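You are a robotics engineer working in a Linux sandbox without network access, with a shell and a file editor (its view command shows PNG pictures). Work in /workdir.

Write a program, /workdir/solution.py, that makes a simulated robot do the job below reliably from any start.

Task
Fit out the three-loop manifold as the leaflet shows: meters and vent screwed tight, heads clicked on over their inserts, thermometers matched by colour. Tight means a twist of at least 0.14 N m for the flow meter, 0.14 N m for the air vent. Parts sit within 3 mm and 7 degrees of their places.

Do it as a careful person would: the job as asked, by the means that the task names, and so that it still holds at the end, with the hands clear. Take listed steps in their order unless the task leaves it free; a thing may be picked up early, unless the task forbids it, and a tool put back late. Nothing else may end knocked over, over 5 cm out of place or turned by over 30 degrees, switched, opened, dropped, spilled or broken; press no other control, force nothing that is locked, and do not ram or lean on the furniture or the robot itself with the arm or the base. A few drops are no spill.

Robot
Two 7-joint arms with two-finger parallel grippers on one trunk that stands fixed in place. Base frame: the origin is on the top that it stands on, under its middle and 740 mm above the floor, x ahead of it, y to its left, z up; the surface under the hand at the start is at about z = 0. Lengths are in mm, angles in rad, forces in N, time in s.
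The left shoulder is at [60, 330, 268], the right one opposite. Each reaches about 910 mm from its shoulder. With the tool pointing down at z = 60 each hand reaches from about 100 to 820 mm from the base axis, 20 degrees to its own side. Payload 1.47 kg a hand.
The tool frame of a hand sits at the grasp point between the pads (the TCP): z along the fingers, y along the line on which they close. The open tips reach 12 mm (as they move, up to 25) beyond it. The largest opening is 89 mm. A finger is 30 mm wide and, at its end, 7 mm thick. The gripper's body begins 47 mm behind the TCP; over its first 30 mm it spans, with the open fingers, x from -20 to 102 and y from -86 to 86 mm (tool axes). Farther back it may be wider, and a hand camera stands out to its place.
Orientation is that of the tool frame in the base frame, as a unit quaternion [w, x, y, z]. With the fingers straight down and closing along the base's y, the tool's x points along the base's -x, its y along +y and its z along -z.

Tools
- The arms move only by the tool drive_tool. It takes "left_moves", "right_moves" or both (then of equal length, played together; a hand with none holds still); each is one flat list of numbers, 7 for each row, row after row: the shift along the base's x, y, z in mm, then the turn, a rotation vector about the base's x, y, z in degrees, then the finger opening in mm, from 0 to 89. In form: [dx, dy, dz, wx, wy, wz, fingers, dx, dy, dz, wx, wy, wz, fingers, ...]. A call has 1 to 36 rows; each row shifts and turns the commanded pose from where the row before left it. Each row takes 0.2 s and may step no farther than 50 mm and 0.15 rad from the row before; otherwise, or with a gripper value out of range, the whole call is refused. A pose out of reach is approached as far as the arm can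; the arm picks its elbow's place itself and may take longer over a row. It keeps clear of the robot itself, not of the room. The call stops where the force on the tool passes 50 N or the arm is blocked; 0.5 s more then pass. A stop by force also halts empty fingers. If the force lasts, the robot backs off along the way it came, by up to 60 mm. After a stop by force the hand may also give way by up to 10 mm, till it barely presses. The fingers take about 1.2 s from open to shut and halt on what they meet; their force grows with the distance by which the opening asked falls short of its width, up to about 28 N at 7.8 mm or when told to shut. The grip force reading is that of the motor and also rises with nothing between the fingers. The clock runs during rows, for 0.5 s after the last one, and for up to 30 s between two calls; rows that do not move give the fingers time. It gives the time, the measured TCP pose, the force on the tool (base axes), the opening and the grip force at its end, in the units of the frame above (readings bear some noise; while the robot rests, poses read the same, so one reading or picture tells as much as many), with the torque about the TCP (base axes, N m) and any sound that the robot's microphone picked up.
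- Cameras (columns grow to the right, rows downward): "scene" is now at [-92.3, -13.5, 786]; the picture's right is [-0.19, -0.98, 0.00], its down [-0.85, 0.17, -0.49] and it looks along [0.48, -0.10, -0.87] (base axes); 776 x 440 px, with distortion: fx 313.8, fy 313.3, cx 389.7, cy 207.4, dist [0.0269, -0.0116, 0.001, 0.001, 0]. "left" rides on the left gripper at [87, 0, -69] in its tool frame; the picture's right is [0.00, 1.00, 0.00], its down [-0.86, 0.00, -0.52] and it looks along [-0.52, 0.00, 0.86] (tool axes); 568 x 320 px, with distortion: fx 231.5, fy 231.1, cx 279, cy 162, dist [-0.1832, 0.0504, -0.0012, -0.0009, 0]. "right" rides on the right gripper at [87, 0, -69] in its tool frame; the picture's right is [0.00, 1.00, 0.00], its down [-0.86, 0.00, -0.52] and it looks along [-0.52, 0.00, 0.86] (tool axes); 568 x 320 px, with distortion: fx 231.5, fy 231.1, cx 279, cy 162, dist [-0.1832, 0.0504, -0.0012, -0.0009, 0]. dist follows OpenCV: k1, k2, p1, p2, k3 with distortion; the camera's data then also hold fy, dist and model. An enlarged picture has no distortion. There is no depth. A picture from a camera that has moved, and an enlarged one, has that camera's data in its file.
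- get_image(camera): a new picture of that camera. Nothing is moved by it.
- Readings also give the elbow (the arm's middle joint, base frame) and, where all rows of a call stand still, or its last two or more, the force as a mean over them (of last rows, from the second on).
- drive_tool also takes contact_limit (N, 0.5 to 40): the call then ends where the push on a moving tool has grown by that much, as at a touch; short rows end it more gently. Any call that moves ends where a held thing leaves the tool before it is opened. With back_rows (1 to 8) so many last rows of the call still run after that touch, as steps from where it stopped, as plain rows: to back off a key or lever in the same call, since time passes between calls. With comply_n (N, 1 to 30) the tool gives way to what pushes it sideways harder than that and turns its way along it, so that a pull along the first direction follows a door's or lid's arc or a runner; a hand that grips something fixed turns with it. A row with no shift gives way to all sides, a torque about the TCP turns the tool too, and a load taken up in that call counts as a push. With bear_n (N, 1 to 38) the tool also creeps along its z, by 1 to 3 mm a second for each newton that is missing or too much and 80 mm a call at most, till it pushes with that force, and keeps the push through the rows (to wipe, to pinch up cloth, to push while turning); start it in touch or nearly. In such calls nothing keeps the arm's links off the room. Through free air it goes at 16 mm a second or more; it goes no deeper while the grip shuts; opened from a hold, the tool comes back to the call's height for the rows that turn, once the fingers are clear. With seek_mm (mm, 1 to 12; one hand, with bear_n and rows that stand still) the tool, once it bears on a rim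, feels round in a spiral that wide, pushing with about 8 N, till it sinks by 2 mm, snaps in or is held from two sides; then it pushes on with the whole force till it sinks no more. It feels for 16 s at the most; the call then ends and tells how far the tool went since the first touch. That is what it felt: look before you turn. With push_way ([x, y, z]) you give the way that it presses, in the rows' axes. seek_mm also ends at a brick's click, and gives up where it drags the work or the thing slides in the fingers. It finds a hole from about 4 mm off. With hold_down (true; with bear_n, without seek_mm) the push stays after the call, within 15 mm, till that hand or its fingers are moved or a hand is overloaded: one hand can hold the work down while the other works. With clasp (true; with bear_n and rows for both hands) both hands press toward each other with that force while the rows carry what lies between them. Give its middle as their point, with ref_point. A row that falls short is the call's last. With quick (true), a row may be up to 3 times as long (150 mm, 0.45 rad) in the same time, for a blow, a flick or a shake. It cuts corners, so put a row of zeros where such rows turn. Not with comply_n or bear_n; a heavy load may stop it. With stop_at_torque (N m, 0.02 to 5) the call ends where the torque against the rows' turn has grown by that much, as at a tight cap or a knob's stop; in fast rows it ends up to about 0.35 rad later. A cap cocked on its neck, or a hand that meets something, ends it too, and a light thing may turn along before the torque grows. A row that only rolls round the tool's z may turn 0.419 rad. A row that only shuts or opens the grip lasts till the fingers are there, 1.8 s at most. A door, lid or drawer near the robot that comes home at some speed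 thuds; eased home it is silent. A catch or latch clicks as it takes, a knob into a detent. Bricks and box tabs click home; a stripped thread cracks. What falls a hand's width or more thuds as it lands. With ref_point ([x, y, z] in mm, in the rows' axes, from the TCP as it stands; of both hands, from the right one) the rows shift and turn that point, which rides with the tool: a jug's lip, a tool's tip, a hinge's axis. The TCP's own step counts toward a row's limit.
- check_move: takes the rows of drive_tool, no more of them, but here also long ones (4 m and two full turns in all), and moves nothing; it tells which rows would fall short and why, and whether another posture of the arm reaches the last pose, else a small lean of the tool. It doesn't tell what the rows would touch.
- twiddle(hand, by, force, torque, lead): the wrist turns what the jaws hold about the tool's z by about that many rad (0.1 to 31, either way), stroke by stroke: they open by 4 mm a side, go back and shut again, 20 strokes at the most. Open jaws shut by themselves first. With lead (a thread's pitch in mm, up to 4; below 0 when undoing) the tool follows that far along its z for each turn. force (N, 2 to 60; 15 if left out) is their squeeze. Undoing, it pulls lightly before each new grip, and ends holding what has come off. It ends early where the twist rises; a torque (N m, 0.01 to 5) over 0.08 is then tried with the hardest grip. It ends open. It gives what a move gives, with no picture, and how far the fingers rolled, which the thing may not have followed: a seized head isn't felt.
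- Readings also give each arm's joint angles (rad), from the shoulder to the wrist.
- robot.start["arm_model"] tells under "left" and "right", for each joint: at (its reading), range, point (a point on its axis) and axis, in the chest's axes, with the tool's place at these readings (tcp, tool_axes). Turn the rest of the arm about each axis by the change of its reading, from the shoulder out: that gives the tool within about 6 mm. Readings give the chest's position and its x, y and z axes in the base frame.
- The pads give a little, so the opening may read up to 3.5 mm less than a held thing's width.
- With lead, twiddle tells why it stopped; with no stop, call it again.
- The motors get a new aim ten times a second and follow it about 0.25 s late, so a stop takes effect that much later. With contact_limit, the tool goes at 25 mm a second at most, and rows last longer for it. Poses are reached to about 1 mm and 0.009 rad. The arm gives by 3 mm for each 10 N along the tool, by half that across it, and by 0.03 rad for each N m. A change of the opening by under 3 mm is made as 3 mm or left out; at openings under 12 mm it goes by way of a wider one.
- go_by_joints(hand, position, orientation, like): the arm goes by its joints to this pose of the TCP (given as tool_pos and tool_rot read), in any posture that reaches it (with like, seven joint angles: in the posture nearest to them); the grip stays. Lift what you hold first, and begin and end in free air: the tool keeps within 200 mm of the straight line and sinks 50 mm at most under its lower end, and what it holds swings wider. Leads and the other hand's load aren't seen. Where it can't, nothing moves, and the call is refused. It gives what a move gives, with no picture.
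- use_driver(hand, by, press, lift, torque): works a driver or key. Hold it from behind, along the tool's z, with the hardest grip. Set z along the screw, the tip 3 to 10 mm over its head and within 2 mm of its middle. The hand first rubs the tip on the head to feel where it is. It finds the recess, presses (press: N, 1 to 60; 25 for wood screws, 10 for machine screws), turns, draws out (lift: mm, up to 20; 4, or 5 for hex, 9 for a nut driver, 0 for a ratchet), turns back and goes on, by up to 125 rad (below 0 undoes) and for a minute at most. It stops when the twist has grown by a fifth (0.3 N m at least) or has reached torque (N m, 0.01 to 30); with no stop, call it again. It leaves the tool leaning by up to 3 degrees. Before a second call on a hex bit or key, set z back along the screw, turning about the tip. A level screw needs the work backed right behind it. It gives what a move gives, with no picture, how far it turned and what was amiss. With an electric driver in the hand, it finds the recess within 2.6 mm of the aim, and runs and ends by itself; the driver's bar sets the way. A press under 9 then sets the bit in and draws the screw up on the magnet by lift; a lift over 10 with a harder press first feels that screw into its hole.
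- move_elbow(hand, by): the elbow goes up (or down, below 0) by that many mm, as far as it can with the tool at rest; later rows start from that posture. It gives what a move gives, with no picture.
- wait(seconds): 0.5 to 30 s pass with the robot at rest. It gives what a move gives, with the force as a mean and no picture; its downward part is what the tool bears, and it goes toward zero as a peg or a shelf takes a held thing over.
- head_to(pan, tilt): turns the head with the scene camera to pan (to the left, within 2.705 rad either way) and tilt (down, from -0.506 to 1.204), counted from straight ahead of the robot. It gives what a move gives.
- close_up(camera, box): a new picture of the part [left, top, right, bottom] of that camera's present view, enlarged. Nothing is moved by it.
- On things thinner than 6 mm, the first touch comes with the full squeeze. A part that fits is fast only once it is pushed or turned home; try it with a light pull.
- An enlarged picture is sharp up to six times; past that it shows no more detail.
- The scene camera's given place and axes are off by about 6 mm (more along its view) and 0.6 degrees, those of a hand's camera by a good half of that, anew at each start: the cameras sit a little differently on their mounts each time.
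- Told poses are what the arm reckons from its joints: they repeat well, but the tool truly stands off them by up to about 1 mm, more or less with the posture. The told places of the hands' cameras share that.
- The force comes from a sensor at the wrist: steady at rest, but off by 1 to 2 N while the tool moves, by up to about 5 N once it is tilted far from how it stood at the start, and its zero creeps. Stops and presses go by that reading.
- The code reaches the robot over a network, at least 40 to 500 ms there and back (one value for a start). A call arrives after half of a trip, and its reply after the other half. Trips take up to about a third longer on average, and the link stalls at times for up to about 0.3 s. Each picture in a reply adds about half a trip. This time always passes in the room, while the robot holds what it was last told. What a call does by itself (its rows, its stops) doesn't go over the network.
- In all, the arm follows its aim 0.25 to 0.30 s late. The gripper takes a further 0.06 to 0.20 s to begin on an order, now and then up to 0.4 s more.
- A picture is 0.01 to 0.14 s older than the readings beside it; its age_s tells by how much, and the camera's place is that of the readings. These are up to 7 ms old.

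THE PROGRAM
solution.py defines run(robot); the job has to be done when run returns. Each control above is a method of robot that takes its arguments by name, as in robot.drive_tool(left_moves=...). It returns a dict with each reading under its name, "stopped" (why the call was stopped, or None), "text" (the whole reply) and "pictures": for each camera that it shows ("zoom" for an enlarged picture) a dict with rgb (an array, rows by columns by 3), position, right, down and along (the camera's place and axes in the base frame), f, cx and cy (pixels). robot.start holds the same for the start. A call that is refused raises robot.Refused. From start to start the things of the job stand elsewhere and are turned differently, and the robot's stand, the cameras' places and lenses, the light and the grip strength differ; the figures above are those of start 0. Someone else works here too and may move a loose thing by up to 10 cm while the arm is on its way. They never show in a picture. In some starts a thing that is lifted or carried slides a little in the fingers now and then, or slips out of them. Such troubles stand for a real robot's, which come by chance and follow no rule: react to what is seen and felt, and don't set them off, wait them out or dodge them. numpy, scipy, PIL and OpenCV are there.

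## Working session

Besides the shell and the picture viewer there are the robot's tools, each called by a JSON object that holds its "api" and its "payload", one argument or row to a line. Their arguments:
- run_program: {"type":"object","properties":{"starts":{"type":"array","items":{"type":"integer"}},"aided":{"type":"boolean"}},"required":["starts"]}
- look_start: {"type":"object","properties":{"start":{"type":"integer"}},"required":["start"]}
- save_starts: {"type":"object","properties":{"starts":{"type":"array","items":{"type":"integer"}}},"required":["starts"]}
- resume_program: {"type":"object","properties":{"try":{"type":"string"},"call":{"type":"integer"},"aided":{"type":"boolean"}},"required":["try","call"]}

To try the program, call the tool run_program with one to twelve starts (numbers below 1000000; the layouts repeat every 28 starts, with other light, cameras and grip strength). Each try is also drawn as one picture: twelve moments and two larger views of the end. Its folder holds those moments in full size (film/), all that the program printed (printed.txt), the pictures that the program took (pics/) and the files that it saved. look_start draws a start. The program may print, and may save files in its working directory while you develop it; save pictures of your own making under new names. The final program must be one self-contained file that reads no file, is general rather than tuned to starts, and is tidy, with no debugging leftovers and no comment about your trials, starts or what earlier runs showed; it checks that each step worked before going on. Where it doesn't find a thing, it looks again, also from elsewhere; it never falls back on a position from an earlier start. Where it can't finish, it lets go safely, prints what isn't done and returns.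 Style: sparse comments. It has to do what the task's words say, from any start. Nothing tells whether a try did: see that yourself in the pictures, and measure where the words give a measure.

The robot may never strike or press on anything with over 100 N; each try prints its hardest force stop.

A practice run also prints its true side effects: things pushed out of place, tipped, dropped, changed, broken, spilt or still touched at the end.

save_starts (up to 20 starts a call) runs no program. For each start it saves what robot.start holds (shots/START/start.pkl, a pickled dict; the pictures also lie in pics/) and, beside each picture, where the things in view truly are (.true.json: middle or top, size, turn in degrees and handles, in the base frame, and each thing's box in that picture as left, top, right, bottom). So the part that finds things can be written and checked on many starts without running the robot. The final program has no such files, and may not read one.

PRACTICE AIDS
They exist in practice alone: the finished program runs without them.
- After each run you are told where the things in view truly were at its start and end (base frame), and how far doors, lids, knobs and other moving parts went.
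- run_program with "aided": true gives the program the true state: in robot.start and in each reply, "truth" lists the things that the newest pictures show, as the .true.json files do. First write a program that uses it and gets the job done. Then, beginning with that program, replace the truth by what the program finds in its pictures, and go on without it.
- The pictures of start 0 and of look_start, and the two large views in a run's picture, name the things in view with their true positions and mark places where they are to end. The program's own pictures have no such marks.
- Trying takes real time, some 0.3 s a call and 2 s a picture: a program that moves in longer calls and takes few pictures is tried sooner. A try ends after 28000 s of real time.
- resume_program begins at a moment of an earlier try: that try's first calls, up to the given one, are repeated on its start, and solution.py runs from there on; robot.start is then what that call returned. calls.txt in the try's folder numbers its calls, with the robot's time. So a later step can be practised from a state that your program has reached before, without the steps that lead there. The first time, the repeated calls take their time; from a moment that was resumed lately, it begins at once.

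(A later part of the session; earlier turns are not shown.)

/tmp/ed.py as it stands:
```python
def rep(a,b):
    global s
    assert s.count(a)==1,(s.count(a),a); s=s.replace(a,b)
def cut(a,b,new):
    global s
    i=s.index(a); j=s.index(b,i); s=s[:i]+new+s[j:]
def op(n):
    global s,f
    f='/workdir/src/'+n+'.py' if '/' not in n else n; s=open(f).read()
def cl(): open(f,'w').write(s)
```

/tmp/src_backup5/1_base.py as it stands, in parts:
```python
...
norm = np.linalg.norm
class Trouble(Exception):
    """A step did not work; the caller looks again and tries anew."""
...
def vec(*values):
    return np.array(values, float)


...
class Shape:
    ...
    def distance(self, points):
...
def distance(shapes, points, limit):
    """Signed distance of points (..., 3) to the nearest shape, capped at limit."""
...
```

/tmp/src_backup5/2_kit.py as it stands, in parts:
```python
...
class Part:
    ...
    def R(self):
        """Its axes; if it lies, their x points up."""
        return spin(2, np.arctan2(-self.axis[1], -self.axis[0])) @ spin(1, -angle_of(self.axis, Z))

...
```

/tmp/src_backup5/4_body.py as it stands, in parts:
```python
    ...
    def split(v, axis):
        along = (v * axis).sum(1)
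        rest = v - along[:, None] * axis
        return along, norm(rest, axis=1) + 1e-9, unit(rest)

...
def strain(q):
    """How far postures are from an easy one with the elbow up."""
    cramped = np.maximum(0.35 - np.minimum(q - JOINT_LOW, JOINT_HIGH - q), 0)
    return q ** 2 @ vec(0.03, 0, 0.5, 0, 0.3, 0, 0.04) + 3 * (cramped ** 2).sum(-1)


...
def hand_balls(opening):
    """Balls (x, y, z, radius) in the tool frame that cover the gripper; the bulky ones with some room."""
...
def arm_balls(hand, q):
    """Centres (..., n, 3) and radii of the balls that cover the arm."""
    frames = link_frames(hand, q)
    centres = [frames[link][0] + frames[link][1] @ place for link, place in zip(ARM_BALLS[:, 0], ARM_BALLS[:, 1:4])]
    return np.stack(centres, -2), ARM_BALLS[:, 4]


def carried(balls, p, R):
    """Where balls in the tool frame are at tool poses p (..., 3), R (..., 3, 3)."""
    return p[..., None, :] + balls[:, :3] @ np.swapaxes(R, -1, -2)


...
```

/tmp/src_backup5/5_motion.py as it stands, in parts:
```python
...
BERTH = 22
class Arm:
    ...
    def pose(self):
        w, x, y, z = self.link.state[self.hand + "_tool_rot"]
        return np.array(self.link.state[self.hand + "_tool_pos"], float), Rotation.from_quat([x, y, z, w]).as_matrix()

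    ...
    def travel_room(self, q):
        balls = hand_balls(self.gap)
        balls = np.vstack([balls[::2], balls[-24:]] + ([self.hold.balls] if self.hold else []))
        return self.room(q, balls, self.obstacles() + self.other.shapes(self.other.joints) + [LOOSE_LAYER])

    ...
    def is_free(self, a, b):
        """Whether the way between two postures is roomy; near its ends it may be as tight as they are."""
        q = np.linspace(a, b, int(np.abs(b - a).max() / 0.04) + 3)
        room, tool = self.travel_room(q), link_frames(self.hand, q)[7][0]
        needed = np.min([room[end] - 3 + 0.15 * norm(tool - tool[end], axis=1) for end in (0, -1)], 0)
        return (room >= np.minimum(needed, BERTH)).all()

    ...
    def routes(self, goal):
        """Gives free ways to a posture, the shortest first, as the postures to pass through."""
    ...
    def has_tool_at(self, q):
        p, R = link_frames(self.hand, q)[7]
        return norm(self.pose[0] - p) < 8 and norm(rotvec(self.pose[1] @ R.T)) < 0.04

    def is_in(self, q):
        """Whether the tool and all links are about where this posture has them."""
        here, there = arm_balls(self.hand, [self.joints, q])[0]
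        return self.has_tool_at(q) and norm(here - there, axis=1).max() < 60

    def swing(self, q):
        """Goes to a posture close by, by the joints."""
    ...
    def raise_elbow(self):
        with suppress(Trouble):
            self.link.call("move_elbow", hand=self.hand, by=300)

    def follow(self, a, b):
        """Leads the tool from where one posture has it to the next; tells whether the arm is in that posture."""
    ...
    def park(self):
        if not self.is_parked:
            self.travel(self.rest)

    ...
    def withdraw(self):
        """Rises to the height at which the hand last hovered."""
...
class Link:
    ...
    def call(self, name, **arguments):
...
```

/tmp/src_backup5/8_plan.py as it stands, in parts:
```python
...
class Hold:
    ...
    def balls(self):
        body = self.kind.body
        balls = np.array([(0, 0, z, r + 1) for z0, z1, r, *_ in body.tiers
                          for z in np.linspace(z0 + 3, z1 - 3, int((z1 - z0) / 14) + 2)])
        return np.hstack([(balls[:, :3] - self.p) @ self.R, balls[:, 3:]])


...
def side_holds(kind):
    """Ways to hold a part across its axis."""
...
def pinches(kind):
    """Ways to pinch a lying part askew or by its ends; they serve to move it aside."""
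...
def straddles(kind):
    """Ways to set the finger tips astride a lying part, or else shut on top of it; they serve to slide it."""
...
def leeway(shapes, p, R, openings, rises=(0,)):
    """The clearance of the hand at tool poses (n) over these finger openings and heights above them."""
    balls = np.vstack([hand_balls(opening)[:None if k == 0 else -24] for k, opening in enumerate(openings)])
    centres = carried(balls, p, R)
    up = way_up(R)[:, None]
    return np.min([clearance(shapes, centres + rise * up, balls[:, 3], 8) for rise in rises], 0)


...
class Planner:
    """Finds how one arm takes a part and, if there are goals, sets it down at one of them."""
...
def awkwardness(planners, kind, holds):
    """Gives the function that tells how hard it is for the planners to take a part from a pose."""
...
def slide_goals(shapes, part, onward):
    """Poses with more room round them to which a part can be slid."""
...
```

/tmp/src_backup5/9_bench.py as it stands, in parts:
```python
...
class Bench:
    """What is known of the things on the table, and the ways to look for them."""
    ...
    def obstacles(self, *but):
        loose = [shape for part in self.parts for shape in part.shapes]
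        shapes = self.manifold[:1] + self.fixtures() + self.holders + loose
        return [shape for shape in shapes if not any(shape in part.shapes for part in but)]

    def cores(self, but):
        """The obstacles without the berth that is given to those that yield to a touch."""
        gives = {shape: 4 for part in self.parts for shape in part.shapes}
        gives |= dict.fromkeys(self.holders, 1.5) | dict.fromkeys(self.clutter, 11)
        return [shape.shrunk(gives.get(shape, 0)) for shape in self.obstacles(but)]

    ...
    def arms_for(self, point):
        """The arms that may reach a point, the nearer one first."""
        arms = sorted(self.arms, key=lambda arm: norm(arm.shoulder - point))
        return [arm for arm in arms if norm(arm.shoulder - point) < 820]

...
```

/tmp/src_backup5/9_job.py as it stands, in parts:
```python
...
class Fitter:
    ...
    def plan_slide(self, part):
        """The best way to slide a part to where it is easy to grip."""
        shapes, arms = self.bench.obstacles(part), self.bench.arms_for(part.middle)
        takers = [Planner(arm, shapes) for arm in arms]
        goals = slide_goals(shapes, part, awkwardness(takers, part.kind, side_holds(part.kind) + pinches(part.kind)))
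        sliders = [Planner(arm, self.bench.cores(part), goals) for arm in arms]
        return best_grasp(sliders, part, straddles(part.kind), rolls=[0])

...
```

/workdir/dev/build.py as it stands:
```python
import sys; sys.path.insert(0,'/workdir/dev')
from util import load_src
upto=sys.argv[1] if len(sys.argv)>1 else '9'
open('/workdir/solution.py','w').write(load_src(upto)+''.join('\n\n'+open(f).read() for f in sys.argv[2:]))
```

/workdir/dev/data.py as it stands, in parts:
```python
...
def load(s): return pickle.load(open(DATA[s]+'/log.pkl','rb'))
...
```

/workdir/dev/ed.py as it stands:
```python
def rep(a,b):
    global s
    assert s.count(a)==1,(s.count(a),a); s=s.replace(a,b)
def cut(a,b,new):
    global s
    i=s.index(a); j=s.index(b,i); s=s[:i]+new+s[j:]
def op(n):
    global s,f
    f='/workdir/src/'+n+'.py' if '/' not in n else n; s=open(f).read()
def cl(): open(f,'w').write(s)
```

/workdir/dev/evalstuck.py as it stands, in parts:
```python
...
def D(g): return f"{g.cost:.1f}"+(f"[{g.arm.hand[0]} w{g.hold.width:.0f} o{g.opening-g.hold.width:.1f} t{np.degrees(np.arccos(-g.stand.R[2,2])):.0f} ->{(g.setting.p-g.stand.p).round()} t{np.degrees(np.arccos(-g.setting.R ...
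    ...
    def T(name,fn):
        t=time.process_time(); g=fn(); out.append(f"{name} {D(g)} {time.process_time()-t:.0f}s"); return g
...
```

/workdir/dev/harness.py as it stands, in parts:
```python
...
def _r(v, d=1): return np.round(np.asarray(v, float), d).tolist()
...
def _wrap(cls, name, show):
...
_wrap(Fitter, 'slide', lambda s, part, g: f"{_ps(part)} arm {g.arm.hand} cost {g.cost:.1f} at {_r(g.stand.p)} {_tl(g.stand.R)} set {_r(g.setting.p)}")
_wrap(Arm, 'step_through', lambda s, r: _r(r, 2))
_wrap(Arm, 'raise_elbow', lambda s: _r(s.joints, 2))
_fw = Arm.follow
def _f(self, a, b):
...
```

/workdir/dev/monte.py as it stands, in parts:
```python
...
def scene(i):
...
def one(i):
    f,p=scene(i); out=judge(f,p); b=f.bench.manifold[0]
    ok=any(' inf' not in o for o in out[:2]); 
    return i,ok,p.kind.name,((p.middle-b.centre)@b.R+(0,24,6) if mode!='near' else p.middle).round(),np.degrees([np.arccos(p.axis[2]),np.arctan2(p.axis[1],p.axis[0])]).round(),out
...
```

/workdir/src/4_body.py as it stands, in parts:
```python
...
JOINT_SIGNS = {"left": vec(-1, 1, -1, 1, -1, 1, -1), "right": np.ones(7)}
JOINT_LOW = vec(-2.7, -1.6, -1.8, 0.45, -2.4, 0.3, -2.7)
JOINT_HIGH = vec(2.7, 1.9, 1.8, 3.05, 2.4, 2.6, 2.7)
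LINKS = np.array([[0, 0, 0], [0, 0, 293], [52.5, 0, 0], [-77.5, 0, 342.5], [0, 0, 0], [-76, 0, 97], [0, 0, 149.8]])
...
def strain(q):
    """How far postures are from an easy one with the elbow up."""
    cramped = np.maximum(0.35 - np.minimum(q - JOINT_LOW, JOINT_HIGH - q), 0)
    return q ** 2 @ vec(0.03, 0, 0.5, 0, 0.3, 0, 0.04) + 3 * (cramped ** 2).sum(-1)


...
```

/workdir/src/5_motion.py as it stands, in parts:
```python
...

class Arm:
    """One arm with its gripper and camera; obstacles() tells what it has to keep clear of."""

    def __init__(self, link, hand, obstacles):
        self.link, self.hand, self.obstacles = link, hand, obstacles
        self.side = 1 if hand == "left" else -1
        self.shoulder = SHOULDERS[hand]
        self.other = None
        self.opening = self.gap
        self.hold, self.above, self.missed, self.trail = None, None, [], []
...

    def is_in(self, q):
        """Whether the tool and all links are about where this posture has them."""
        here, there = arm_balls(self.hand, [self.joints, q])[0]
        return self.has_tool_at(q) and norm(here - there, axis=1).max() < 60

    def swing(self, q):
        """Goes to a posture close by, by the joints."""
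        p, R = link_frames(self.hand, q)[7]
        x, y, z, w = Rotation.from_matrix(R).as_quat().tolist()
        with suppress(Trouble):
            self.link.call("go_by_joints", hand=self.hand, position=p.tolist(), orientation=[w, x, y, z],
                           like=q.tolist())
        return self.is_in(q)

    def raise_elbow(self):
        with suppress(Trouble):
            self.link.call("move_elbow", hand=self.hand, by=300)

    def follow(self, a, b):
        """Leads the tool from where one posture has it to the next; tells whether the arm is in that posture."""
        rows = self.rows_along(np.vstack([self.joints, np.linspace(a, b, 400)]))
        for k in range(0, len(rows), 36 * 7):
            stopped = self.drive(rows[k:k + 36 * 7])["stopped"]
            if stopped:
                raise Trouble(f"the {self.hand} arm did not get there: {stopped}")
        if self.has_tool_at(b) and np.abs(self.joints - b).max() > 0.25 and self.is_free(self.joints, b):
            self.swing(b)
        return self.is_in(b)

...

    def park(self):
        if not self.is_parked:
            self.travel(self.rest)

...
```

```bash
cd /workdir && for s in 5 6 8 9 10 15 16 18 19 25 26 27; do f=runs/032_start$s/log.txt; echo "== $s: travels $(grep -c '    TRAVEL' $f) stray $(grep -c STRAY $f) elbow $(grep -c RAISE_ELBOW $f) step $(grep -c STEP_THROUGH $f) fail $(grep -c '!! travel' $f) check $(grep -c '  check ' $f) refused $(grep -c REFUSED $f) goODD $(grep -c 'go_by ODD' $f) takes $(grep -c ' TAKE ' $f) slide $(grep -c ' SLIDE ' $f) | $(grep 'END actuator' $f | sed 's/.*head//' | tr '\n' ' ')"; done; grep -h -E 'STRAY|RAISE_ELBOW|STEP_THR|!! travel' runs/032_start*/log.txt | cut -c1-250 | head -30
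```

```text
== 5: travels 106 stray 9 elbow 0 step 0 fail 1 check 2 refused 3 goODD 0 takes 15 slide 0 |  [([0.6, -0.1, 0.0], 0)]  [([0.2, -0.1, 0.0], 0)]  [([-0.2, -0.1, 0.0], 0)] 
== 6: travels 112 stray 6 elbow 0 step 0 fail 0 check 1 refused 0 goODD 0 takes 16 slide 0 |  [([-0.6, -0.4, 0.0], 0)]  [([-0.7, -0.4, 0.0], 0)]  [([-0.8, -0.4, 0.0], 0)] 
== 8: travels 142 stray 3 elbow 0 step 0 fail 0 check 3 refused 0 goODD 0 takes 20 slide 4 |  [([-0.2, -0.8, 0.0], 0)]  [([-0.0, -0.8, 0.0], 0)]  [([0.2, -0.8, 0.0], 0)] 
== 9: travels 126 stray 5 elbow 0 step 0 fail 1 check 0 refused 2 goODD 0 takes 20 slide 1 |  [([-0.5, 0.7, 0.0], 0)]  [([-0.4, 0.7, 0.0], 0)]  [([-0.3, 0.7, 0.0], 0)] 
== 10: travels 137 stray 6 elbow 0 step 0 fail 2 check 0 refused 0 goODD 0 takes 17 slide 0 |  [([0.0, -0.2, 0.0], 1)]  [([-0.0, -0.2, 0.0], 1)]  [([-0.1, -0.2, 0.0], 0)] 
== 15: travels 118 stray 3 elbow 0 step 0 fail 0 check 0 refused 0 goODD 0 takes 17 slide 0 |  [([-0.0, -0.0, 0.0], 0)]  [([-0.1, -0.0, 0.0], 0)]  [([-0.2, -0.0, 0.0], 0)] 
== 16: travels 98 stray 0 elbow 0 step 0 fail 1 check 0 refused 0 goODD 0 takes 7 slide 0 |  []  []  [] 
== 18: travels 114 stray 3 elbow 0 step 0 fail 0 check 0 refused 0 goODD 0 takes 17 slide 0 |  [([0.1, 0.1, 0.0], 0)]  [([-0.2, 0.1, 0.0], 0)]  [([-0.4, 0.1, 1.0], 2)] 
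== 19: travels 113 stray 2 elbow 0 step 0 fail 1 check 0 refused 0 goODD 0 takes 18 slide 0 |  [([0.9, -0.3, 0.0], 0)]  [([0.9, -0.3, 0.0], 0)]  [([0.8, -0.3, 0.0], 0)] 
== 25: travels 110 stray 8 elbow 0 step 0 fail 0 check 1 refused 0 goODD 0 takes 17 slide 0 |  [([0.1, -0.9, 0.0], 0)]  [([0.3, -0.9, 0.0], 0)]  [([0.5, -0.9, 0.0], 0)] 
== 26: travels 106 stray 16 elbow 0 step 0 fail 3 check 2 refused 10 goODD 1 takes 15 slide 0 |  [([-0.8, 0.4, 0.0], 0)]  [([-0.8, 0.4, 0.0], 0)]  [([-0.8, 0.4, 0.0], 1)] 
== 27: travels 110 stray 9 elbow 0 step 0 fail 4 check 0 refused 0 goODD 0 takes 18 slide 0 |  [([-0.4, -0.8, 0.0], 0)]  [([-0.2, -0.8, 0.0], 0)]  [([-0.0, -0.8, 0.0], 0)] 
  98.2 #67     STRAY r [-1.42, -0.99, -0.49, 2.34, 0.14, 1.69, -1.48] [-0.92, -1.29, -0.63, 2.34, -0.15, 1.69, -1.05] [0.5, 0.3, 0.3] [-0.003, -0.006, -0.0]
 101.8 #70     STRAY r [-1.46, -1.05, -0.54, 2.55, 0.08, 1.55, -1.55] [-1.0, -1.38, -0.73, 2.55, -0.24, 1.6, -1.11] [0.4, 0.4, -0.4] [0.001, -0.005, 0.001]
 105.4 #73     STRAY r [-1.46, -1.05, -0.54, 2.55, 0.08, 1.55, -1.55] [-1.01, -1.37, -0.72, 2.55, -0.23, 1.59, -1.12] [0.3, 0.1, -0.7] [-0.005, 0.004, 0.001]
 109.0 #76     STRAY r [-1.46, -1.05, -0.54, 2.55, 0.08, 1.55, -1.55] [-1.02, -1.38, -0.72, 2.55, -0.23, 1.59, -1.12] [0.6, 0.5, -0.6] [-0.006, -0.002, -0.005]
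 109.0 #76 !! travel right the right arm has no free way from [-1.016, -1.377, -0.723, 2.553, -0.234, 1.59, -1.117] to [-1.465, -1.052, -0.543, 2.555, 0.078, 1.554, -1.545] [22.0, -534.0, 311.0]
 745.2 #304 !! travel right the right arm did not get there: stopped in row 7 (right hand): the held thing left the tool; the commanded pose is now the measured one from [-0.365, -0.089, 0.012, 2.299, 0.421, 1.325, -1.031] to [0.027, 0.085, -0.122, 2
1735.7 #881     STRAY l [-0.11, -1.15, -0.22, 2.99, 0.35, 1.17, -1.44] [-0.32, -1.12, -0.04, 2.97, 0.53, 1.25, -1.61] [0.3, 0.0, -0.6] [-0.001, -0.001, 0.002]
1804.1 #920     STRAY l [0.79, -1.2, 0.21, 2.93, 0.33, 1.31, -0.97] [0.55, -1.25, 0.38, 2.91, 0.51, 1.4, -1.16] [1.4, -0.0, 0.6] [-0.004, -0.0, 0.006]
 142.6 #83     STRAY r [-0.74, -0.93, -0.68, 2.37, -0.08, 1.89, -2.16] [-0.54, -1.08, -0.76, 2.37, -0.16, 1.92, -1.97] [-0.4, 0.6, -0.7] [-0.002, 0.003, 0.0]
1169.8 #380     STRAY l [-0.88, -0.95, 0.07, 2.86, 0.03, 1.29, -0.53] [-1.12, -1.0, 0.29, 2.86, 0.2, 1.31, -0.71] [-1.6, 0.8, -0.6] [0.007, 0.002, 0.004]
2200.5 #866     STRAY l [-1.21, -0.9, -0.79, 2.66, -0.08, 1.43, -1.92] [-1.0, -1.09, -0.93, 2.65, -0.26, 1.47, -1.7] [0.4, 0.5, 0.1] [-0.0, -0.003, 0.004]
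 862.5 #314 !! travel left the left arm did not get there: stopped in row 6 (left hand): the held thing left the tool; the commanded pose is now the measured one from [0.386, -0.595, 0.222, 2.719, -0.063, 1.201, -0.71] to [0.859, -0.574, 0.015, 2.682
1313.7 #558     STRAY l [0.6, -0.93, 0.37, 2.82, 0.28, 1.04, 0.15] [0.37, -1.01, 0.56, 2.79, 0.48, 1.12, -0.04] [0.2, -0.6, 0.3] [0.007, -0.0, -0.008]
1783.9 #832     STRAY l [-0.64, 0.41, 0.95, 2.05, -0.15, 1.32, -2.67] [0.19, 0.26, 0.05, 2.05, 0.13, 1.32, -2.9] [0.6, 0.6, -0.0] [0.007, 0.001, -0.002]
1846.8 #860     STRAY l [-0.23, -0.92, -0.43, 2.81, 0.2, 1.33, -1.85] [-0.01, -1.02, -0.62, 2.82, 0.02, 1.31, -1.67] [-0.1, 0.5, -1.4] [0.0, 0.0, -0.006]
  71.3 #43     STRAY l [1.61, -0.88, -0.6, 2.38, -0.06, 1.93, -2.33] [1.82, -1.0, -0.7, 2.38, -0.13, 1.95, -2.14] [-0.5, -0.8, -1.4] [0.001, 0.002, -0.0]
1374.5 #631 !! travel right the right arm has no free way from [-1.119, -0.449, -0.307, 2.534, 0.026, 0.99, -1.237] to [2.131, 1.612, 1.047, 2.984, -1.497, 0.577, -0.696] [83.0, -653.0, 110.0]
1534.8 #725     STRAY r [-2.44, 0.49, 0.71, 2.04, 0.22, 1.49, -2.56] [-1.7, 0.39, -0.1, 2.01, 0.46, 1.59, -2.81] [0.5, -0.8, 0.3] [-0.005, -0.005, 0.001]
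  59.3 #39     STRAY l [-1.3, -1.14, 0.34, 2.71, -0.16, 1.27, 1.07] [-1.08, -1.08, 0.22, 2.7, -0.33, 1.32, 1.25] [-0.1, 0.4, -1.1] [-0.0, 0.009, 0.001]
 103.6 #73     STRAY r [-0.74, -0.89, -0.56, 2.43, 0.04, 1.81, -2.09] [-0.53, -1.02, -0.67, 2.43, -0.05, 1.81, -1.91] [-0.7, -0.1, 0.1] [-0.004, 0.0, -0.003]
1151.4 #483     STRAY l [-1.14, 0.47, 0.84, 1.98, -0.03, 1.42, -2.6] [-0.48, 0.33, 0.11, 1.99, 0.21, 1.43, -2.83] [-0.5, -0.7, -0.8] [0.001, -0.009, -0.006]
1230.8 #538     STRAY l [-0.13, -0.84, -0.52, 2.78, 0.18, 1.15, -1.68] [0.11, -0.98, -0.75, 2.79, -0.05, 1.14, -1.47] [-1.2, 0.3, -1.5] [-0.007, 0.002, -0.002]
1338.6 #608     STRAY r [0.57, -1.1, 0.38, 2.83, 0.35, 1.46, 0.08] [0.34, -1.21, 0.54, 2.82, 0.49, 1.56, -0.09] [-0.4, -0.3, 0.5] [-0.004, -0.002, 0.002]
1357.6 #620     STRAY r [-1.57, 0.9, 1.6, 2.84, -0.24, 1.4, -2.19] [0.28, -0.14, 0.0, 2.82, 0.42, 1.49, -2.92] [-0.8, 0.4, -0.6] [-0.007, 0.0, 0.006]
1477.5 #689     STRAY r [0.38, -1.2, 0.41, 2.85, 0.39, 1.53, 0.19] [0.17, -1.31, 0.55, 2.84, 0.52, 1.63, 0.01] [-0.5, 0.0, -0.2] [-0.0, -0.007, 0.003]
1607.2 #755     STRAY r [2.44, 0.68, -1.65, 2.69, -0.09, 1.07, 2.16] [1.65, -0.11, -0.92, 2.63, -0.74, 1.37, 2.74] [-0.1, 0.3, -0.2] [0.007, 0.002, -0.002]
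  69.1 #48     STRAY l [-0.18, -1.44, -0.05, 2.7, -0.19, 1.74, 0.73] [0.03, -1.46, -0.12, 2.69, -0.28, 1.78, 0.9] [-1.2, -0.1, -1.6] [-0.008, -0.006, -0.002]
 142.4 #100     STRAY r [1.05, 0.83, -1.69, 2.76, 0.1, 1.17, 2.09] [0.15, -0.24, -0.92, 2.71, -0.7, 1.47, 2.88] [-0.3, 0.0, -0.7] [-0.004, -0.006, -0.001]
1244.6 #588     STRAY r [-0.46, -0.66, -0.39, 2.71, -1.08, 1.81, 2.33] [0.9, 1.47, -1.98, 2.83, 0.2, 1.0, 1.18] [0.8, 0.0, -0.6] [-0.001, -0.001, 0.001]
1250.2 #590     STRAY r [-0.21, -0.78, -0.37, 2.34, -1.15, 2.23, 2.05] [0.78, 1.32, -2.38, 2.48, -0.13, 1.16, 1.02] [0.2, -0.1, 0.5] [0.004, -0.004, -0.003]
```

```bash
cd /workdir && python3 - <<'EOF'
import pickle
d=pickle.load(open('shots/0/start.pkl','rb')); m=d['arm_model']['right']
print([j['range'] for j in (m['joints'] if isinstance(m,dict) and 'joints' in m else [v for v in m.values() if isinstance(v,dict)])])
EOF
grep -h -E 'STRAY|!! travel|REFUSED|go_by|  check' runs/032_start2[67]/log.txt | cut -c1-235 | sed -n '4,60p'
```

```text
[]
 142.4 #100     STRAY r [1.05, 0.83, -1.69, 2.76, 0.1, 1.17, 2.09] [0.15, -0.24, -0.92, 2.71, -0.7, 1.47, 2.88] [-0.3, 0.0, -0.7] [-0.004, -0.006, -0.001]
1244.6 #588     STRAY r [-0.46, -0.66, -0.39, 2.71, -1.08, 1.81, 2.33] [0.9, 1.47, -1.98, 2.83, 0.2, 1.0, 1.18] [0.8, 0.0, -0.6] [-0.001, -0.001, 0.001]
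1250.2 #590   REFUSED right refused: it found no way there; nothing moved from [0.782, 1.316, -2.384, 2.485, -0.126, 1.164, 1.023] to [-0.212, -0.776, -0.373, 2.34, -1.153, 2.234, 2.055]
1250.2 #590     STRAY r [-0.21, -0.78, -0.37, 2.34, -1.15, 2.23, 2.05] [0.78, 1.32, -2.38, 2.48, -0.13, 1.16, 1.02] [0.2, -0.1, 0.5] [0.004, -0.004, -0.003]
1254.3 #592   REFUSED right refused: it found no way there; nothing moved from [0.298, 0.473, -2.55, 1.339, 0.316, 2.178, 0.728] to [-0.413, -0.536, -0.647, 1.324, -0.397, 2.221, 1.613]
1254.3 #592     STRAY r [-0.41, -0.54, -0.65, 1.32, -0.4, 2.22, 1.61] [0.3, 0.47, -2.55, 1.34, 0.32, 2.18, 0.73] [0.6, 0.3, 0.0] [-0.002, -0.0, 0.004]
1260.6 #594     STRAY r [0.45, -0.51, -0.14, 2.35, -0.03, 1.78, 0.08] [2.12, 0.99, -2.25, 2.31, 0.39, 1.96, -0.74] [-0.1, -0.8, 0.1] [0.005, -0.001, -0.001]
1260.6 #594 !! travel right the right arm has no free way from [2.117, 0.993, -2.251, 2.314, 0.389, 1.965, -0.744] to [0.597, -0.445, 0.025, 2.622, 0.176, 1.43, 0.289] [205.0, -178.0, 172.0]
1263.7 #597   REFUSED right refused: it found no way there; nothing moved from [1.969, 0.752, -2.087, 1.742, 0.445, 2.231, -0.457] to [1.498, -0.334, -0.854, 1.797, -0.037, 2.012, 0.458]
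1263.7 #597     STRAY r [1.5, -0.33, -0.85, 1.8, -0.04, 2.01, 0.46] [1.97, 0.75, -2.09, 1.74, 0.44, 2.23, -0.46] [-0.0, 1.2, 0.4] [0.002, -0.001, 0.001]
1265.5 #599   REFUSED right refused: it found no way there; nothing moved from [1.841, 0.698, -1.937, 1.627, 0.476, 2.22, -0.389] to [1.621, -0.174, -1.048, 1.683, 0.019, 2.005, 0.357]
1265.5 #599     STRAY r [1.62, -0.17, -1.05, 1.68, 0.02, 2.01, 0.36] [1.84, 0.7, -1.94, 1.63, 0.48, 2.22, -0.39] [1.0, -0.3, 0.2] [-0.004, 0.0, 0.003]
1267.0 #601   REFUSED right refused: it found no way there; nothing moved from [1.857, 0.688, -1.943, 1.634, 0.471, 2.211, -0.38] to [1.638, -0.173, -1.065, 1.68, 0.015, 2.009, 0.357]
1267.0 #601     STRAY r [1.64, -0.17, -1.06, 1.68, 0.01, 2.01, 0.36] [1.86, 0.69, -1.94, 1.63, 0.47, 2.21, -0.38] [-0.4, 0.2, 0.2] [0.003, -0.004, 0.002]
1268.6 #603   REFUSED right refused: it found no way there; nothing moved from [1.854, 0.672, -1.927, 1.63, 0.468, 2.21, -0.367] to [1.616, -0.176, -1.042, 1.684, 0.013, 2.004, 0.357]
1268.6 #603     STRAY r [1.62, -0.18, -1.04, 1.68, 0.01, 2.0, 0.36] [1.85, 0.67, -1.93, 1.63, 0.47, 2.21, -0.37] [0.3, 0.7, -0.5] [0.002, 0.007, -0.001]
1268.6 #603 !! travel right the right arm has no free way from [1.854, 0.672, -1.927, 1.63, 0.468, 2.21, -0.367] to [0.998, -0.485, 0.101, 2.654, -0.179, 1.409, -0.425] [195.0, -171.0, 172.0]
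1270.8 #606   REFUSED right refused: it found no way there; nothing moved from [1.871, 0.665, -1.936, 1.634, 0.461, 2.201, -0.358] to [1.646, -0.176, -1.072, 1.68, 0.018, 2.008, 0.357]
1270.8 #606     STRAY r [1.65, -0.18, -1.07, 1.68, 0.02, 2.01, 0.36] [1.87, 0.66, -1.94, 1.63, 0.46, 2.2, -0.36] [0.3, 0.0, 0.6] [-0.002, -0.01, -0.0]
1272.4 #608   REFUSED right refused: it found no way there; nothing moved from [1.866, 0.668, -1.929, 1.634, 0.461, 2.206, -0.353] to [1.608, -0.175, -1.034, 1.685, 0.014, 2.002, 0.357]
1272.4 #608     STRAY r [1.61, -0.18, -1.03, 1.69, 0.01, 2.0, 0.36] [1.87, 0.67, -1.93, 1.63, 0.46, 2.21, -0.35] [-0.8, 0.8, -0.8] [-0.007, 0.005, -0.003]
1273.9 #610   REFUSED right refused: it found no way there; nothing moved from [1.874, 0.653, -1.927, 1.63, 0.457, 2.199, -0.344] to [1.618, -0.163, -1.048, 1.679, 0.022, 2.01, 0.357]
1273.9 #610     STRAY r [1.62, -0.16, -1.05, 1.68, 0.02, 2.01, 0.36] [1.87, 0.65, -1.93, 1.63, 0.46, 2.2, -0.34] [0.7, 0.1, 0.7] [0.006, -0.005, 0.005]
1275.7 #612     STRAY r [1.17, 0.03, -0.97, 2.18, 0.38, 1.79, 0.13] [1.62, 0.67, -1.64, 2.13, 0.64, 2.09, -0.34] [-0.4, -0.5, -1.1] [0.0, -0.001, -0.0]
1275.7 #612 !! travel right the right arm has no free way from [1.625, 0.672, -1.635, 2.126, 0.644, 2.091, -0.339] to [0.461, -0.586, -0.015, 2.734, 0.309, 1.385, 0.594] [203.0, -183.0, 172.0]
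1278.3 #615   REFUSED right refused: it found no way there; nothing moved from [2.019, 0.691, -1.948, 2.012, 0.799, 2.356, -0.028] to [1.342, -0.251, -0.821, 2.118, 0.477, 1.833, 0.594]
1278.3 #615     STRAY r [1.34, -0.25, -0.82, 2.12, 0.48, 1.83, 0.59] [2.02, 0.69, -1.95, 2.01, 0.8, 2.36, -0.03] [-0.1, 0.1, 1.1] [-0.0, 0.003, 0.002]
1282.9 #618     STRAY r [0.79, -0.4, 0.03, 2.58, 0.02, 1.45, 0.02] [2.64, 1.04, -2.02, 2.53, 0.59, 1.74, -0.72] [0.9, -0.5, -0.8] [0.0, 0.001, -0.003]
1665.2 #846     go_by ODD l [195.0, -109.2, 189.7] from [1.052, 0.01, 0.22, 2.142, -0.002, 0.991, 0.227] to [1.955, 0.008, -0.684, 2.149, 0.006, 0.986, 0.221] [1.05, 0.01, 0.22, 2.14, -0.0, 0.99, 0.23] dt 1.7 dq 0.0 
 112.1 #66     STRAY r [-0.21, -0.93, -0.71, 2.38, -0.05, 1.78, -1.95] [0.04, -1.14, -0.8, 2.38, -0.18, 1.81, -1.71] [-0.1, 0.4, 0.6] [0.001, -0.004, -0.001]
 121.9 #75     STRAY r [-1.52, -1.04, -0.32, 2.49, 0.15, 1.32, -0.9] [-1.03, -1.25, -0.51, 2.48, -0.24, 1.34, -0.51] [0.5, 0.8, 0.8] [-0.005, 0.003, 0.004]
1296.5 #532 !! travel right the right arm has no free way from [-0.958, -0.421, -0.244, 2.529, 0.04, 0.934, -1.021] to [1.293, 1.502, -1.389, 3.01, 1.706, 0.696, 0.051] [179.0, -635.0, 113.0]
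1308.8 #540 !! travel right the right arm has no free way from [-0.656, -0.363, -0.059, 2.489, 0.14, 0.941, -1.133] to [1.279, 1.406, -1.772, 2.862, 1.695, 1.133, -0.866] [327.0, -569.0, 113.0]
1329.7 #551     STRAY r [0.25, 0.44, -0.89, 1.99, 0.07, 1.1, 0.19] [-0.38, 0.3, -0.2, 1.98, -0.22, 1.12, 0.41] [0.4, -0.4, -0.6] [0.001, -0.001, -0.004]
1336.1 #554     STRAY r [1.09, 0.94, -1.51, 2.09, -0.01, 0.9, 1.85] [0.19, 0.21, -0.35, 2.02, -0.92, 1.26, 2.47] [0.2, 0.2, 0.1] [0.006, -0.0, 0.001]
1342.8 #558     STRAY r [1.26, 1.03, -1.43, 2.54, 0.16, 0.57, 1.88] [0.66, 0.18, -0.89, 2.46, -1.05, 0.98, 2.76] [-0.3, 0.6, -1.6] [-0.001, -0.003, 0.001]
1440.1 #605     STRAY r [-1.77, -0.99, -0.46, 2.77, -0.54, 1.38, 1.92] [-1.16, -1.37, -0.77, 2.7, -0.87, 1.81, 2.34] [-0.2, -0.5, 1.2] [0.005, 0.004, 0.004]
1445.7 #608     STRAY r [-1.77, -0.99, -0.46, 2.77, -0.54, 1.38, 1.92] [-1.16, -1.38, -0.76, 2.7, -0.87, 1.8, 2.33] [0.0, -1.0, 1.9] [-0.005, 0.004, 0.009]
1451.3 #611     STRAY r [-1.77, -0.99, -0.46, 2.77, -0.54, 1.38, 1.92] [-1.16, -1.38, -0.77, 2.71, -0.87, 1.8, 2.33] [1.1, -1.1, 0.8] [-0.002, 0.001, 0.005]
1456.8 #614     STRAY r [-1.77, -0.99, -0.46, 2.77, -0.54, 1.38, 1.92] [-1.17, -1.37, -0.77, 2.7, -0.87, 1.8, 2.33] [-0.5, -0.6, 0.5] [-0.004, -0.003, 0.003]
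1456.8 #614 !! travel right the right arm has no free way from [-1.169, -1.374, -0.771, 2.704, -0.873, 1.799, 2.327] to [-1.769, -0.987, -0.456, 2.773, -0.543, 1.376, 1.919] [-127.0, -475.0, 207.0]
1529.6 #651 !! travel right the right arm has no free way from [-1.321, -0.639, -0.099, 2.672, -0.243, 1.089, 1.508] to [1.33, 1.515, -1.192, 3.006, 1.013, 0.746, 1.138] [97.0, -613.0, 110.0]
```

```bash
cd /workdir && cat > /tmp/probe.py <<'EOF'
def run(robot):
    b = Bench(robot); b.clutter = []; arm = b.arms[1]; r2 = lambda q: np.round(q, 2).tolist()
    print(str(robot.start['arm_model']['right'])[:60], [j['range'] for j in robot.start['arm_model']['right']['joints']] if 'joints' in robot.start['arm_model']['right'] else robot.start['arm_model']['right'])
    b.arms[0].park()
    def to(q):
        for m in np.linspace(arm.joints, q, 7)[1:]: arm.swing(m)
        print('at', r2(arm.joints), r2(arm.pose[0]), b.link.state['right_elbow'])
    for q in (vec(1.857, 0.688, -1.943, 1.634, 0.471, 2.211, -0.38), vec(0.782, 1.316, -2.384, 2.485, -0.126, 1.164, 1.023)):
        to(q)
        for _ in range(2):
            t = b.link.state['t']; r = b.link.call('move_elbow', hand='right', by=300)
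            print('elbow', r2(arm.joints), r2(arm.pose[0]), r['right_elbow'], r['t'] - t, r['stopped'], [l for l in r['text'].split('\n') if 'elbow' in l and 'left' not in l][:2])
        to(arm.rest)
EOF
python3 dev/build.py 9 /tmp/probe.py
```

```text
(no output)
```

{"api": "run_program", "payload": {
  "starts": [22],
  "aided": true
}}

```text
start 22: the program ran to its end; ended at 44 s after 31 calls; force stops 0; side effects: none; picture: runs/033_start22/film.png
truly, at the start (base frame, mm): valve insert middle [368.0, 478.0, 27.0], turned -83.0 degrees; valve insert middle [316.0, 395.0, 15.0], turned 151.0 degrees; red thermometer middle [390.0, 547.0, 22.0], turned -83.0 degrees; actuator head middle [401.0, -277.0, 20.0], turned -78.0 degrees; flow meter middle [234.0, -94.0, 14.0], turned 93.0 degrees; actuator head middle [300.0, -270.0, 20.0], turned -18.0 degrees; flow meter middle [254.0, -190.0, 45.0], turned -91.0 degrees; actuator head middle [188.0, -300.0, 20.0], turned -52.0 degrees; flow meter middle [309.0, -116.0, 14.0], turned -27.0 degrees; air vent middle [360.0, -100.0, 16.0], turned 172.0 degrees; manifold leaflet middle [564.0, 134.0, 133.0], turned -81.0 degrees; valve holder middle [364.0, 514.0, 12.0], turned -83.0 degrees; staple carton middle [570.0, 600.0, 35.0], turned -78.0 degrees; meter holder middle [286.0, -190.0, 12.0], turned -91.0 degrees
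truly, at the end (base frame, mm): valve insert middle [368.0, 478.0, 27.0], turned -83.0 degrees; valve insert middle [316.0, 395.0, 15.0], turned 151.0 degrees; red thermometer middle [390.0, 547.0, 22.0], turned -83.0 degrees; actuator head middle [401.0, -277.0, 20.0], turned -78.0 degrees; flow meter middle [234.0, -94.0, 14.0], turned 93.0 degrees; actuator head middle [300.0, -270.0, 20.0], turned -18.0 degrees; flow meter middle [254.0, -190.0, 45.0], turned -91.0 degrees; actuator head middle [188.0, -300.0, 20.0], turned -52.0 degrees; flow meter middle [309.0, -116.0, 14.0], turned -27.0 degrees; air vent middle [360.0, -100.0, 16.0], turned 172.0 degrees
{'at': [0.76009, 0.05829, 0.08552, 1.8141, -0.00541, 1.26938 {'at': [0.76009, 0.05829, 0.08552, 1.8141, -0.00541, 1.26938, -2.29493], 'range': [[-3.05433, 3.05433], [-2.02458, 2.05949], [-3.05433, 3.05433], [-0.05236, 3.15905], [-3.05433, 3.05433], [-1.65806, 3.10669], [-3.05433, 3.05433]], 'point': [[60.0, -330.0, 0.0], [60.0, -330.0, 0.0], [72.4, -318.2, 292.5], [107.1, -279.0, 289.5], [339.3, -17.0, 261.8], [339.3, -17.0, 261.8], [389.6, 40.0, 164.8]], 'axis': [[0.0, 0.0, 1.0], [-0.6889, 0.7248, 0.0], [0.0423, 0.0402, 0.9983], [-0.7482, 0.6634, 0.005], [0.6324, 0.7155, -0.2969], [-0.7493, 0.6622, -0.0001], [0.0001, -0.0001, -1.0]], 'slides': [False, False, False, False, False, False, False], 'tcp': [389.6, 40.0, 15.0], 'tool_axes': [[-1.0, -0.0004, -0.0001], [-0.0004, 1.0, -0.0001], [0.0001, -0.0001, -1.0]]}
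at [1.87, 0.67, -1.94, 1.64, 0.46, 2.2, -0.37] [342.2, -160.3, 378.7] [56.9, -156.2, 509.0]
elbow [2.22, 0.27, -1.95, 1.67, 0.25, 2.06, -0.01] [342.3, -160.3, 378.2] [62.1, -253.1, 554.8] 1.299999999999999 None ['right_elbow: [62.1, -253.1, 554.8]']
elbow [2.41, 0.18, -2.07, 1.68, 0.2, 2.04, 0.07] [342.3, -160.3, 378.3] [69.0, -275.9, 561.0] 1.1000000000000014 None ['right_elbow: [69.0, -275.9, 561.0]']
at [-1.41, -0.27, -0.18, 1.94, -0.04, 1.46, -0.01] [39.8, -729.9, 358.3] [46.0, -305.0, 563.9]
at [1.12, 1.05, -2.5, 2.46, -0.48, 1.28, 1.35] [14.3, -611.5, 428.4] [191.0, -134.1, 449.9]
elbow [2.14, 0.7, -3.06, 2.38, -0.96, 1.81, 1.84] [14.4, -611.9, 428.2] [-16.9, -201.9, 526.0] 1.7999999999999972 None ['right_elbow: [-16.9, -201.9, 526.0]']
elbow [2.14, 0.7, -3.05, 2.38, -0.96, 1.81, 1.84] [14.6, -611.8, 428.3] [-16.1, -202.0, 526.0] 0.8999999999999986 None ['right_elbow: [-16.1, -202.0, 526.0]']
at [-1.42, -0.26, -0.17, 1.94, -0.04, 1.47, -0.01] [40.2, -730.1, 358.2] [48.1, -306.2, 564.0]
```

```bash
cd /workdir && cat > /tmp/e.py <<'EOF'
exec(open('/workdir/dev/ed.py').read())
op('4_body')
rep("0.45, -2.4, 0.3, -2.7)","0.45, -2.4, 0.3, -2.9)")
rep("3.05, 2.4, 2.6, 2.7)","3.05, 2.4, 2.6, 2.9)")
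rep('''    return q ** 2 @ vec(0.03, 0, 0.5, 0, 0.3, 0, 0.04) + 3 * (cramped ** 2).sum(-1)
''','''    folded_over = np.maximum(q[..., 1], 0) * np.maximum(q[..., 3] - 2.2, 0)
    return q ** 2 @ vec(0.03, 0, 0.5, 0, 0.3, 0, 0.04) + 3 * (cramped ** 2).sum(-1) + 3 * folded_over
''')
cl()
op('5_motion')
cut('    def is_in(self, q):','    def swing(','''    def is_in(self, q, play=60):
        """Whether the tool and all links are about where this posture has them."""
        here, there = arm_balls(self.hand, [self.joints, q])[0]
        return self.has_tool_at(q) and norm(here - there, axis=1).max() < play

    def will_do(self, q, play):
        """Whether the arm is in this posture, or else in a like one with enough room."""
        room, planned = self.travel_room(np.array([self.joints, q]))
        return self.is_in(q) or (self.is_in(q, play) and room > min(planned - 3, BERTH / 2))

''')
cut('    def raise_elbow(self):','    def follow(','')
cut('''        if self.has_tool_at(b) and np.abs''','    def park(self):','''        if self.has_tool_at(b) and np.abs(self.joints - b).max() > 0.2 and self.is_free(self.joints, b):
            self.swing(b)
        return self.will_do(b, 130)

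    def lead_along(self, routes):
        """Leads the tool along the first route that it can follow; tells whether the arm kept to it."""
        for route in filter(self.can_follow, routes):
            self.trail += route[:-1]
            marks = subdivided(route, vec(1.4, *[np.inf] * 6))
            return all(map(self.follow, marks, marks[1:]))
        return False

    def step_along(self, routes):
        """Takes the first route by the joints, in short steps; tells whether the arm kept to it."""
        return any(all(map(self.swing, subdivided(route, 0.4)[1:])) for route in islice(routes, 1))

    def travel(self, goal):
        """Goes to a posture by a route that is free and that the arm can follow."""
        self.withdraw()
        for attempt in range(2):
            if self.lead_along(islice(self.routes(goal), 3)):
                return
            if strain(goal) > 2 or self.step_along(self.routes(goal)) or self.will_do(goal, np.inf):
                break
            with suppress(Trouble):
                self.link.call("move_elbow", hand=self.hand, by=300)
        if not self.will_do(goal, np.inf):
            raise Trouble(f"the {self.hand} arm has no free way")

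''')
rep('''class Arm:
''','''def subdivided(route, step):
    """The postures of a route, with more between them so that no joint changes by more than the step."""
    return route[:1] + [q for a, b in zip(route, route[1:])
                        for q in np.linspace(a, b, int((np.abs(b - a) / step).max()) + 2)[1:]]


class Arm:
''')
cl()
op('/workdir/dev/harness.py')
rep("_wrap(Arm, 'step_through', lambda s, r: _r(r, 2))\n_wrap(Arm, 'raise_elbow', lambda s: _r(s.joints, 2))\n","_wrap(Arm, 'step_along', lambda s, r: _r(s.joints, 2))\n")
cl()
EOF
python3 /tmp/e.py; cat > /tmp/v.py <<'EOF'
import sys; sys.argv=['','bars','1']
exec(open('/workdir/dev/monte.py').read().split('def one(i)')[0])
for i in (6,51,58,92,98,69,27,31):
    f,p=scene(i); b=f.bench; sh=b.cores(p); H=straddles(p.kind)
    P=np.array([p.p+p.R@h.p for h in H]); R=np.array([p.R@h.R for h in H])
    room=np.array([leeway(sh,P[k:k+1],R[k:k+1],(h.width+2.6,h.width),(0,12,28,50))[0] for k,h in enumerate(H)])
    k=room.argmax(); balls=hand_balls(H[k].width); c=carried(balls,P[k],R[k]); d=distance(sh,c,60)-balls[:,3]
    tk=[Planner(a,b.obstacles(p)) for a in b.arms_for(p.middle)]
    G=slide_goals(b.obstacles(p),p,awkwardness(tk,p.kind,side_holds(p.kind)+pinches(p.kind)))
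    print(i,p.kind.name,sum(q.is_done for q in b.ports),'n ok',(room>1).sum(),room[k].round(1),'worst ball',balls[d.argmin()].round(),'R y',R[k][:,1].round(1),'onward',[round(float(G.onward(a,T[:,2])),0) for a,T in zip(G.places,G.turns)][:8], D(f.plan_slide(p)))
EOF
python3 /tmp/v.py
```

```text
6 valve insert 5 n ok 50 7.0 worst ball [ -6.  47. -40.  11.] R y [0.7 0.7 0. ] onward [8.0, 8.0, 8.0, 8.0, 8.0, 2.0, 8.0, 8.0] inf
51 valve insert 4 n ok 0 -9.6 worst ball [   0.    0. -105.   36.] R y [ 0.2 -1.  -0. ] onward [0.0, 0.0, 0.0, 0.0, 2.0, 1.0, 8.0, 1.0] inf
58 valve insert 6 n ok 0 -0.4 worst ball [   0.    0. -105.   36.] R y [ 0.2 -1.   0. ] onward [0.0, 0.0, 1.0, 0.0, 0.0, 0.0, 1.0, 8.0] inf
92 valve insert 5 n ok 58 5.3 worst ball [  7.  11. -22.   9.] R y [-0.7  0.7 -0. ] onward [8.0, 8.0, 8.0, 8.0, 8.0, 8.0, 8.0, 8.0] inf
98 valve insert 4 n ok 5 2.2 worst ball [12. -4.  2.  4.] R y [-0.1 -1.   0. ] onward [8.0, 8.0, 8.0, 8.0, 8.0, 8.0, 8.0, 8.0] inf
69 flow meter 0 n ok 0 0.6 worst ball [-12.   4. -11.   4.] R y [0.8 0.6 0. ] onward [1.0, 0.0, 8.0, 1.0, 0.0, 1.0, 2.0, 1.0] inf
27 flow meter 0 n ok 0 -5.3 worst ball [ 12.   4. -11.   4.] R y [ 0.  -1.   0.2] onward [8.0, 0.0, 0.0, 0.0, 0.0, 0.0, 0.0, 8.0] inf
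31 valve insert 6 n ok 0 -9.5 worst ball [ -7.  11. -22.   9.] R y [1.  0.1 0. ] onward [0.0, 8.0, 8.0, 1.0, 1.0, 8.0, 8.0, 1.0] inf
```

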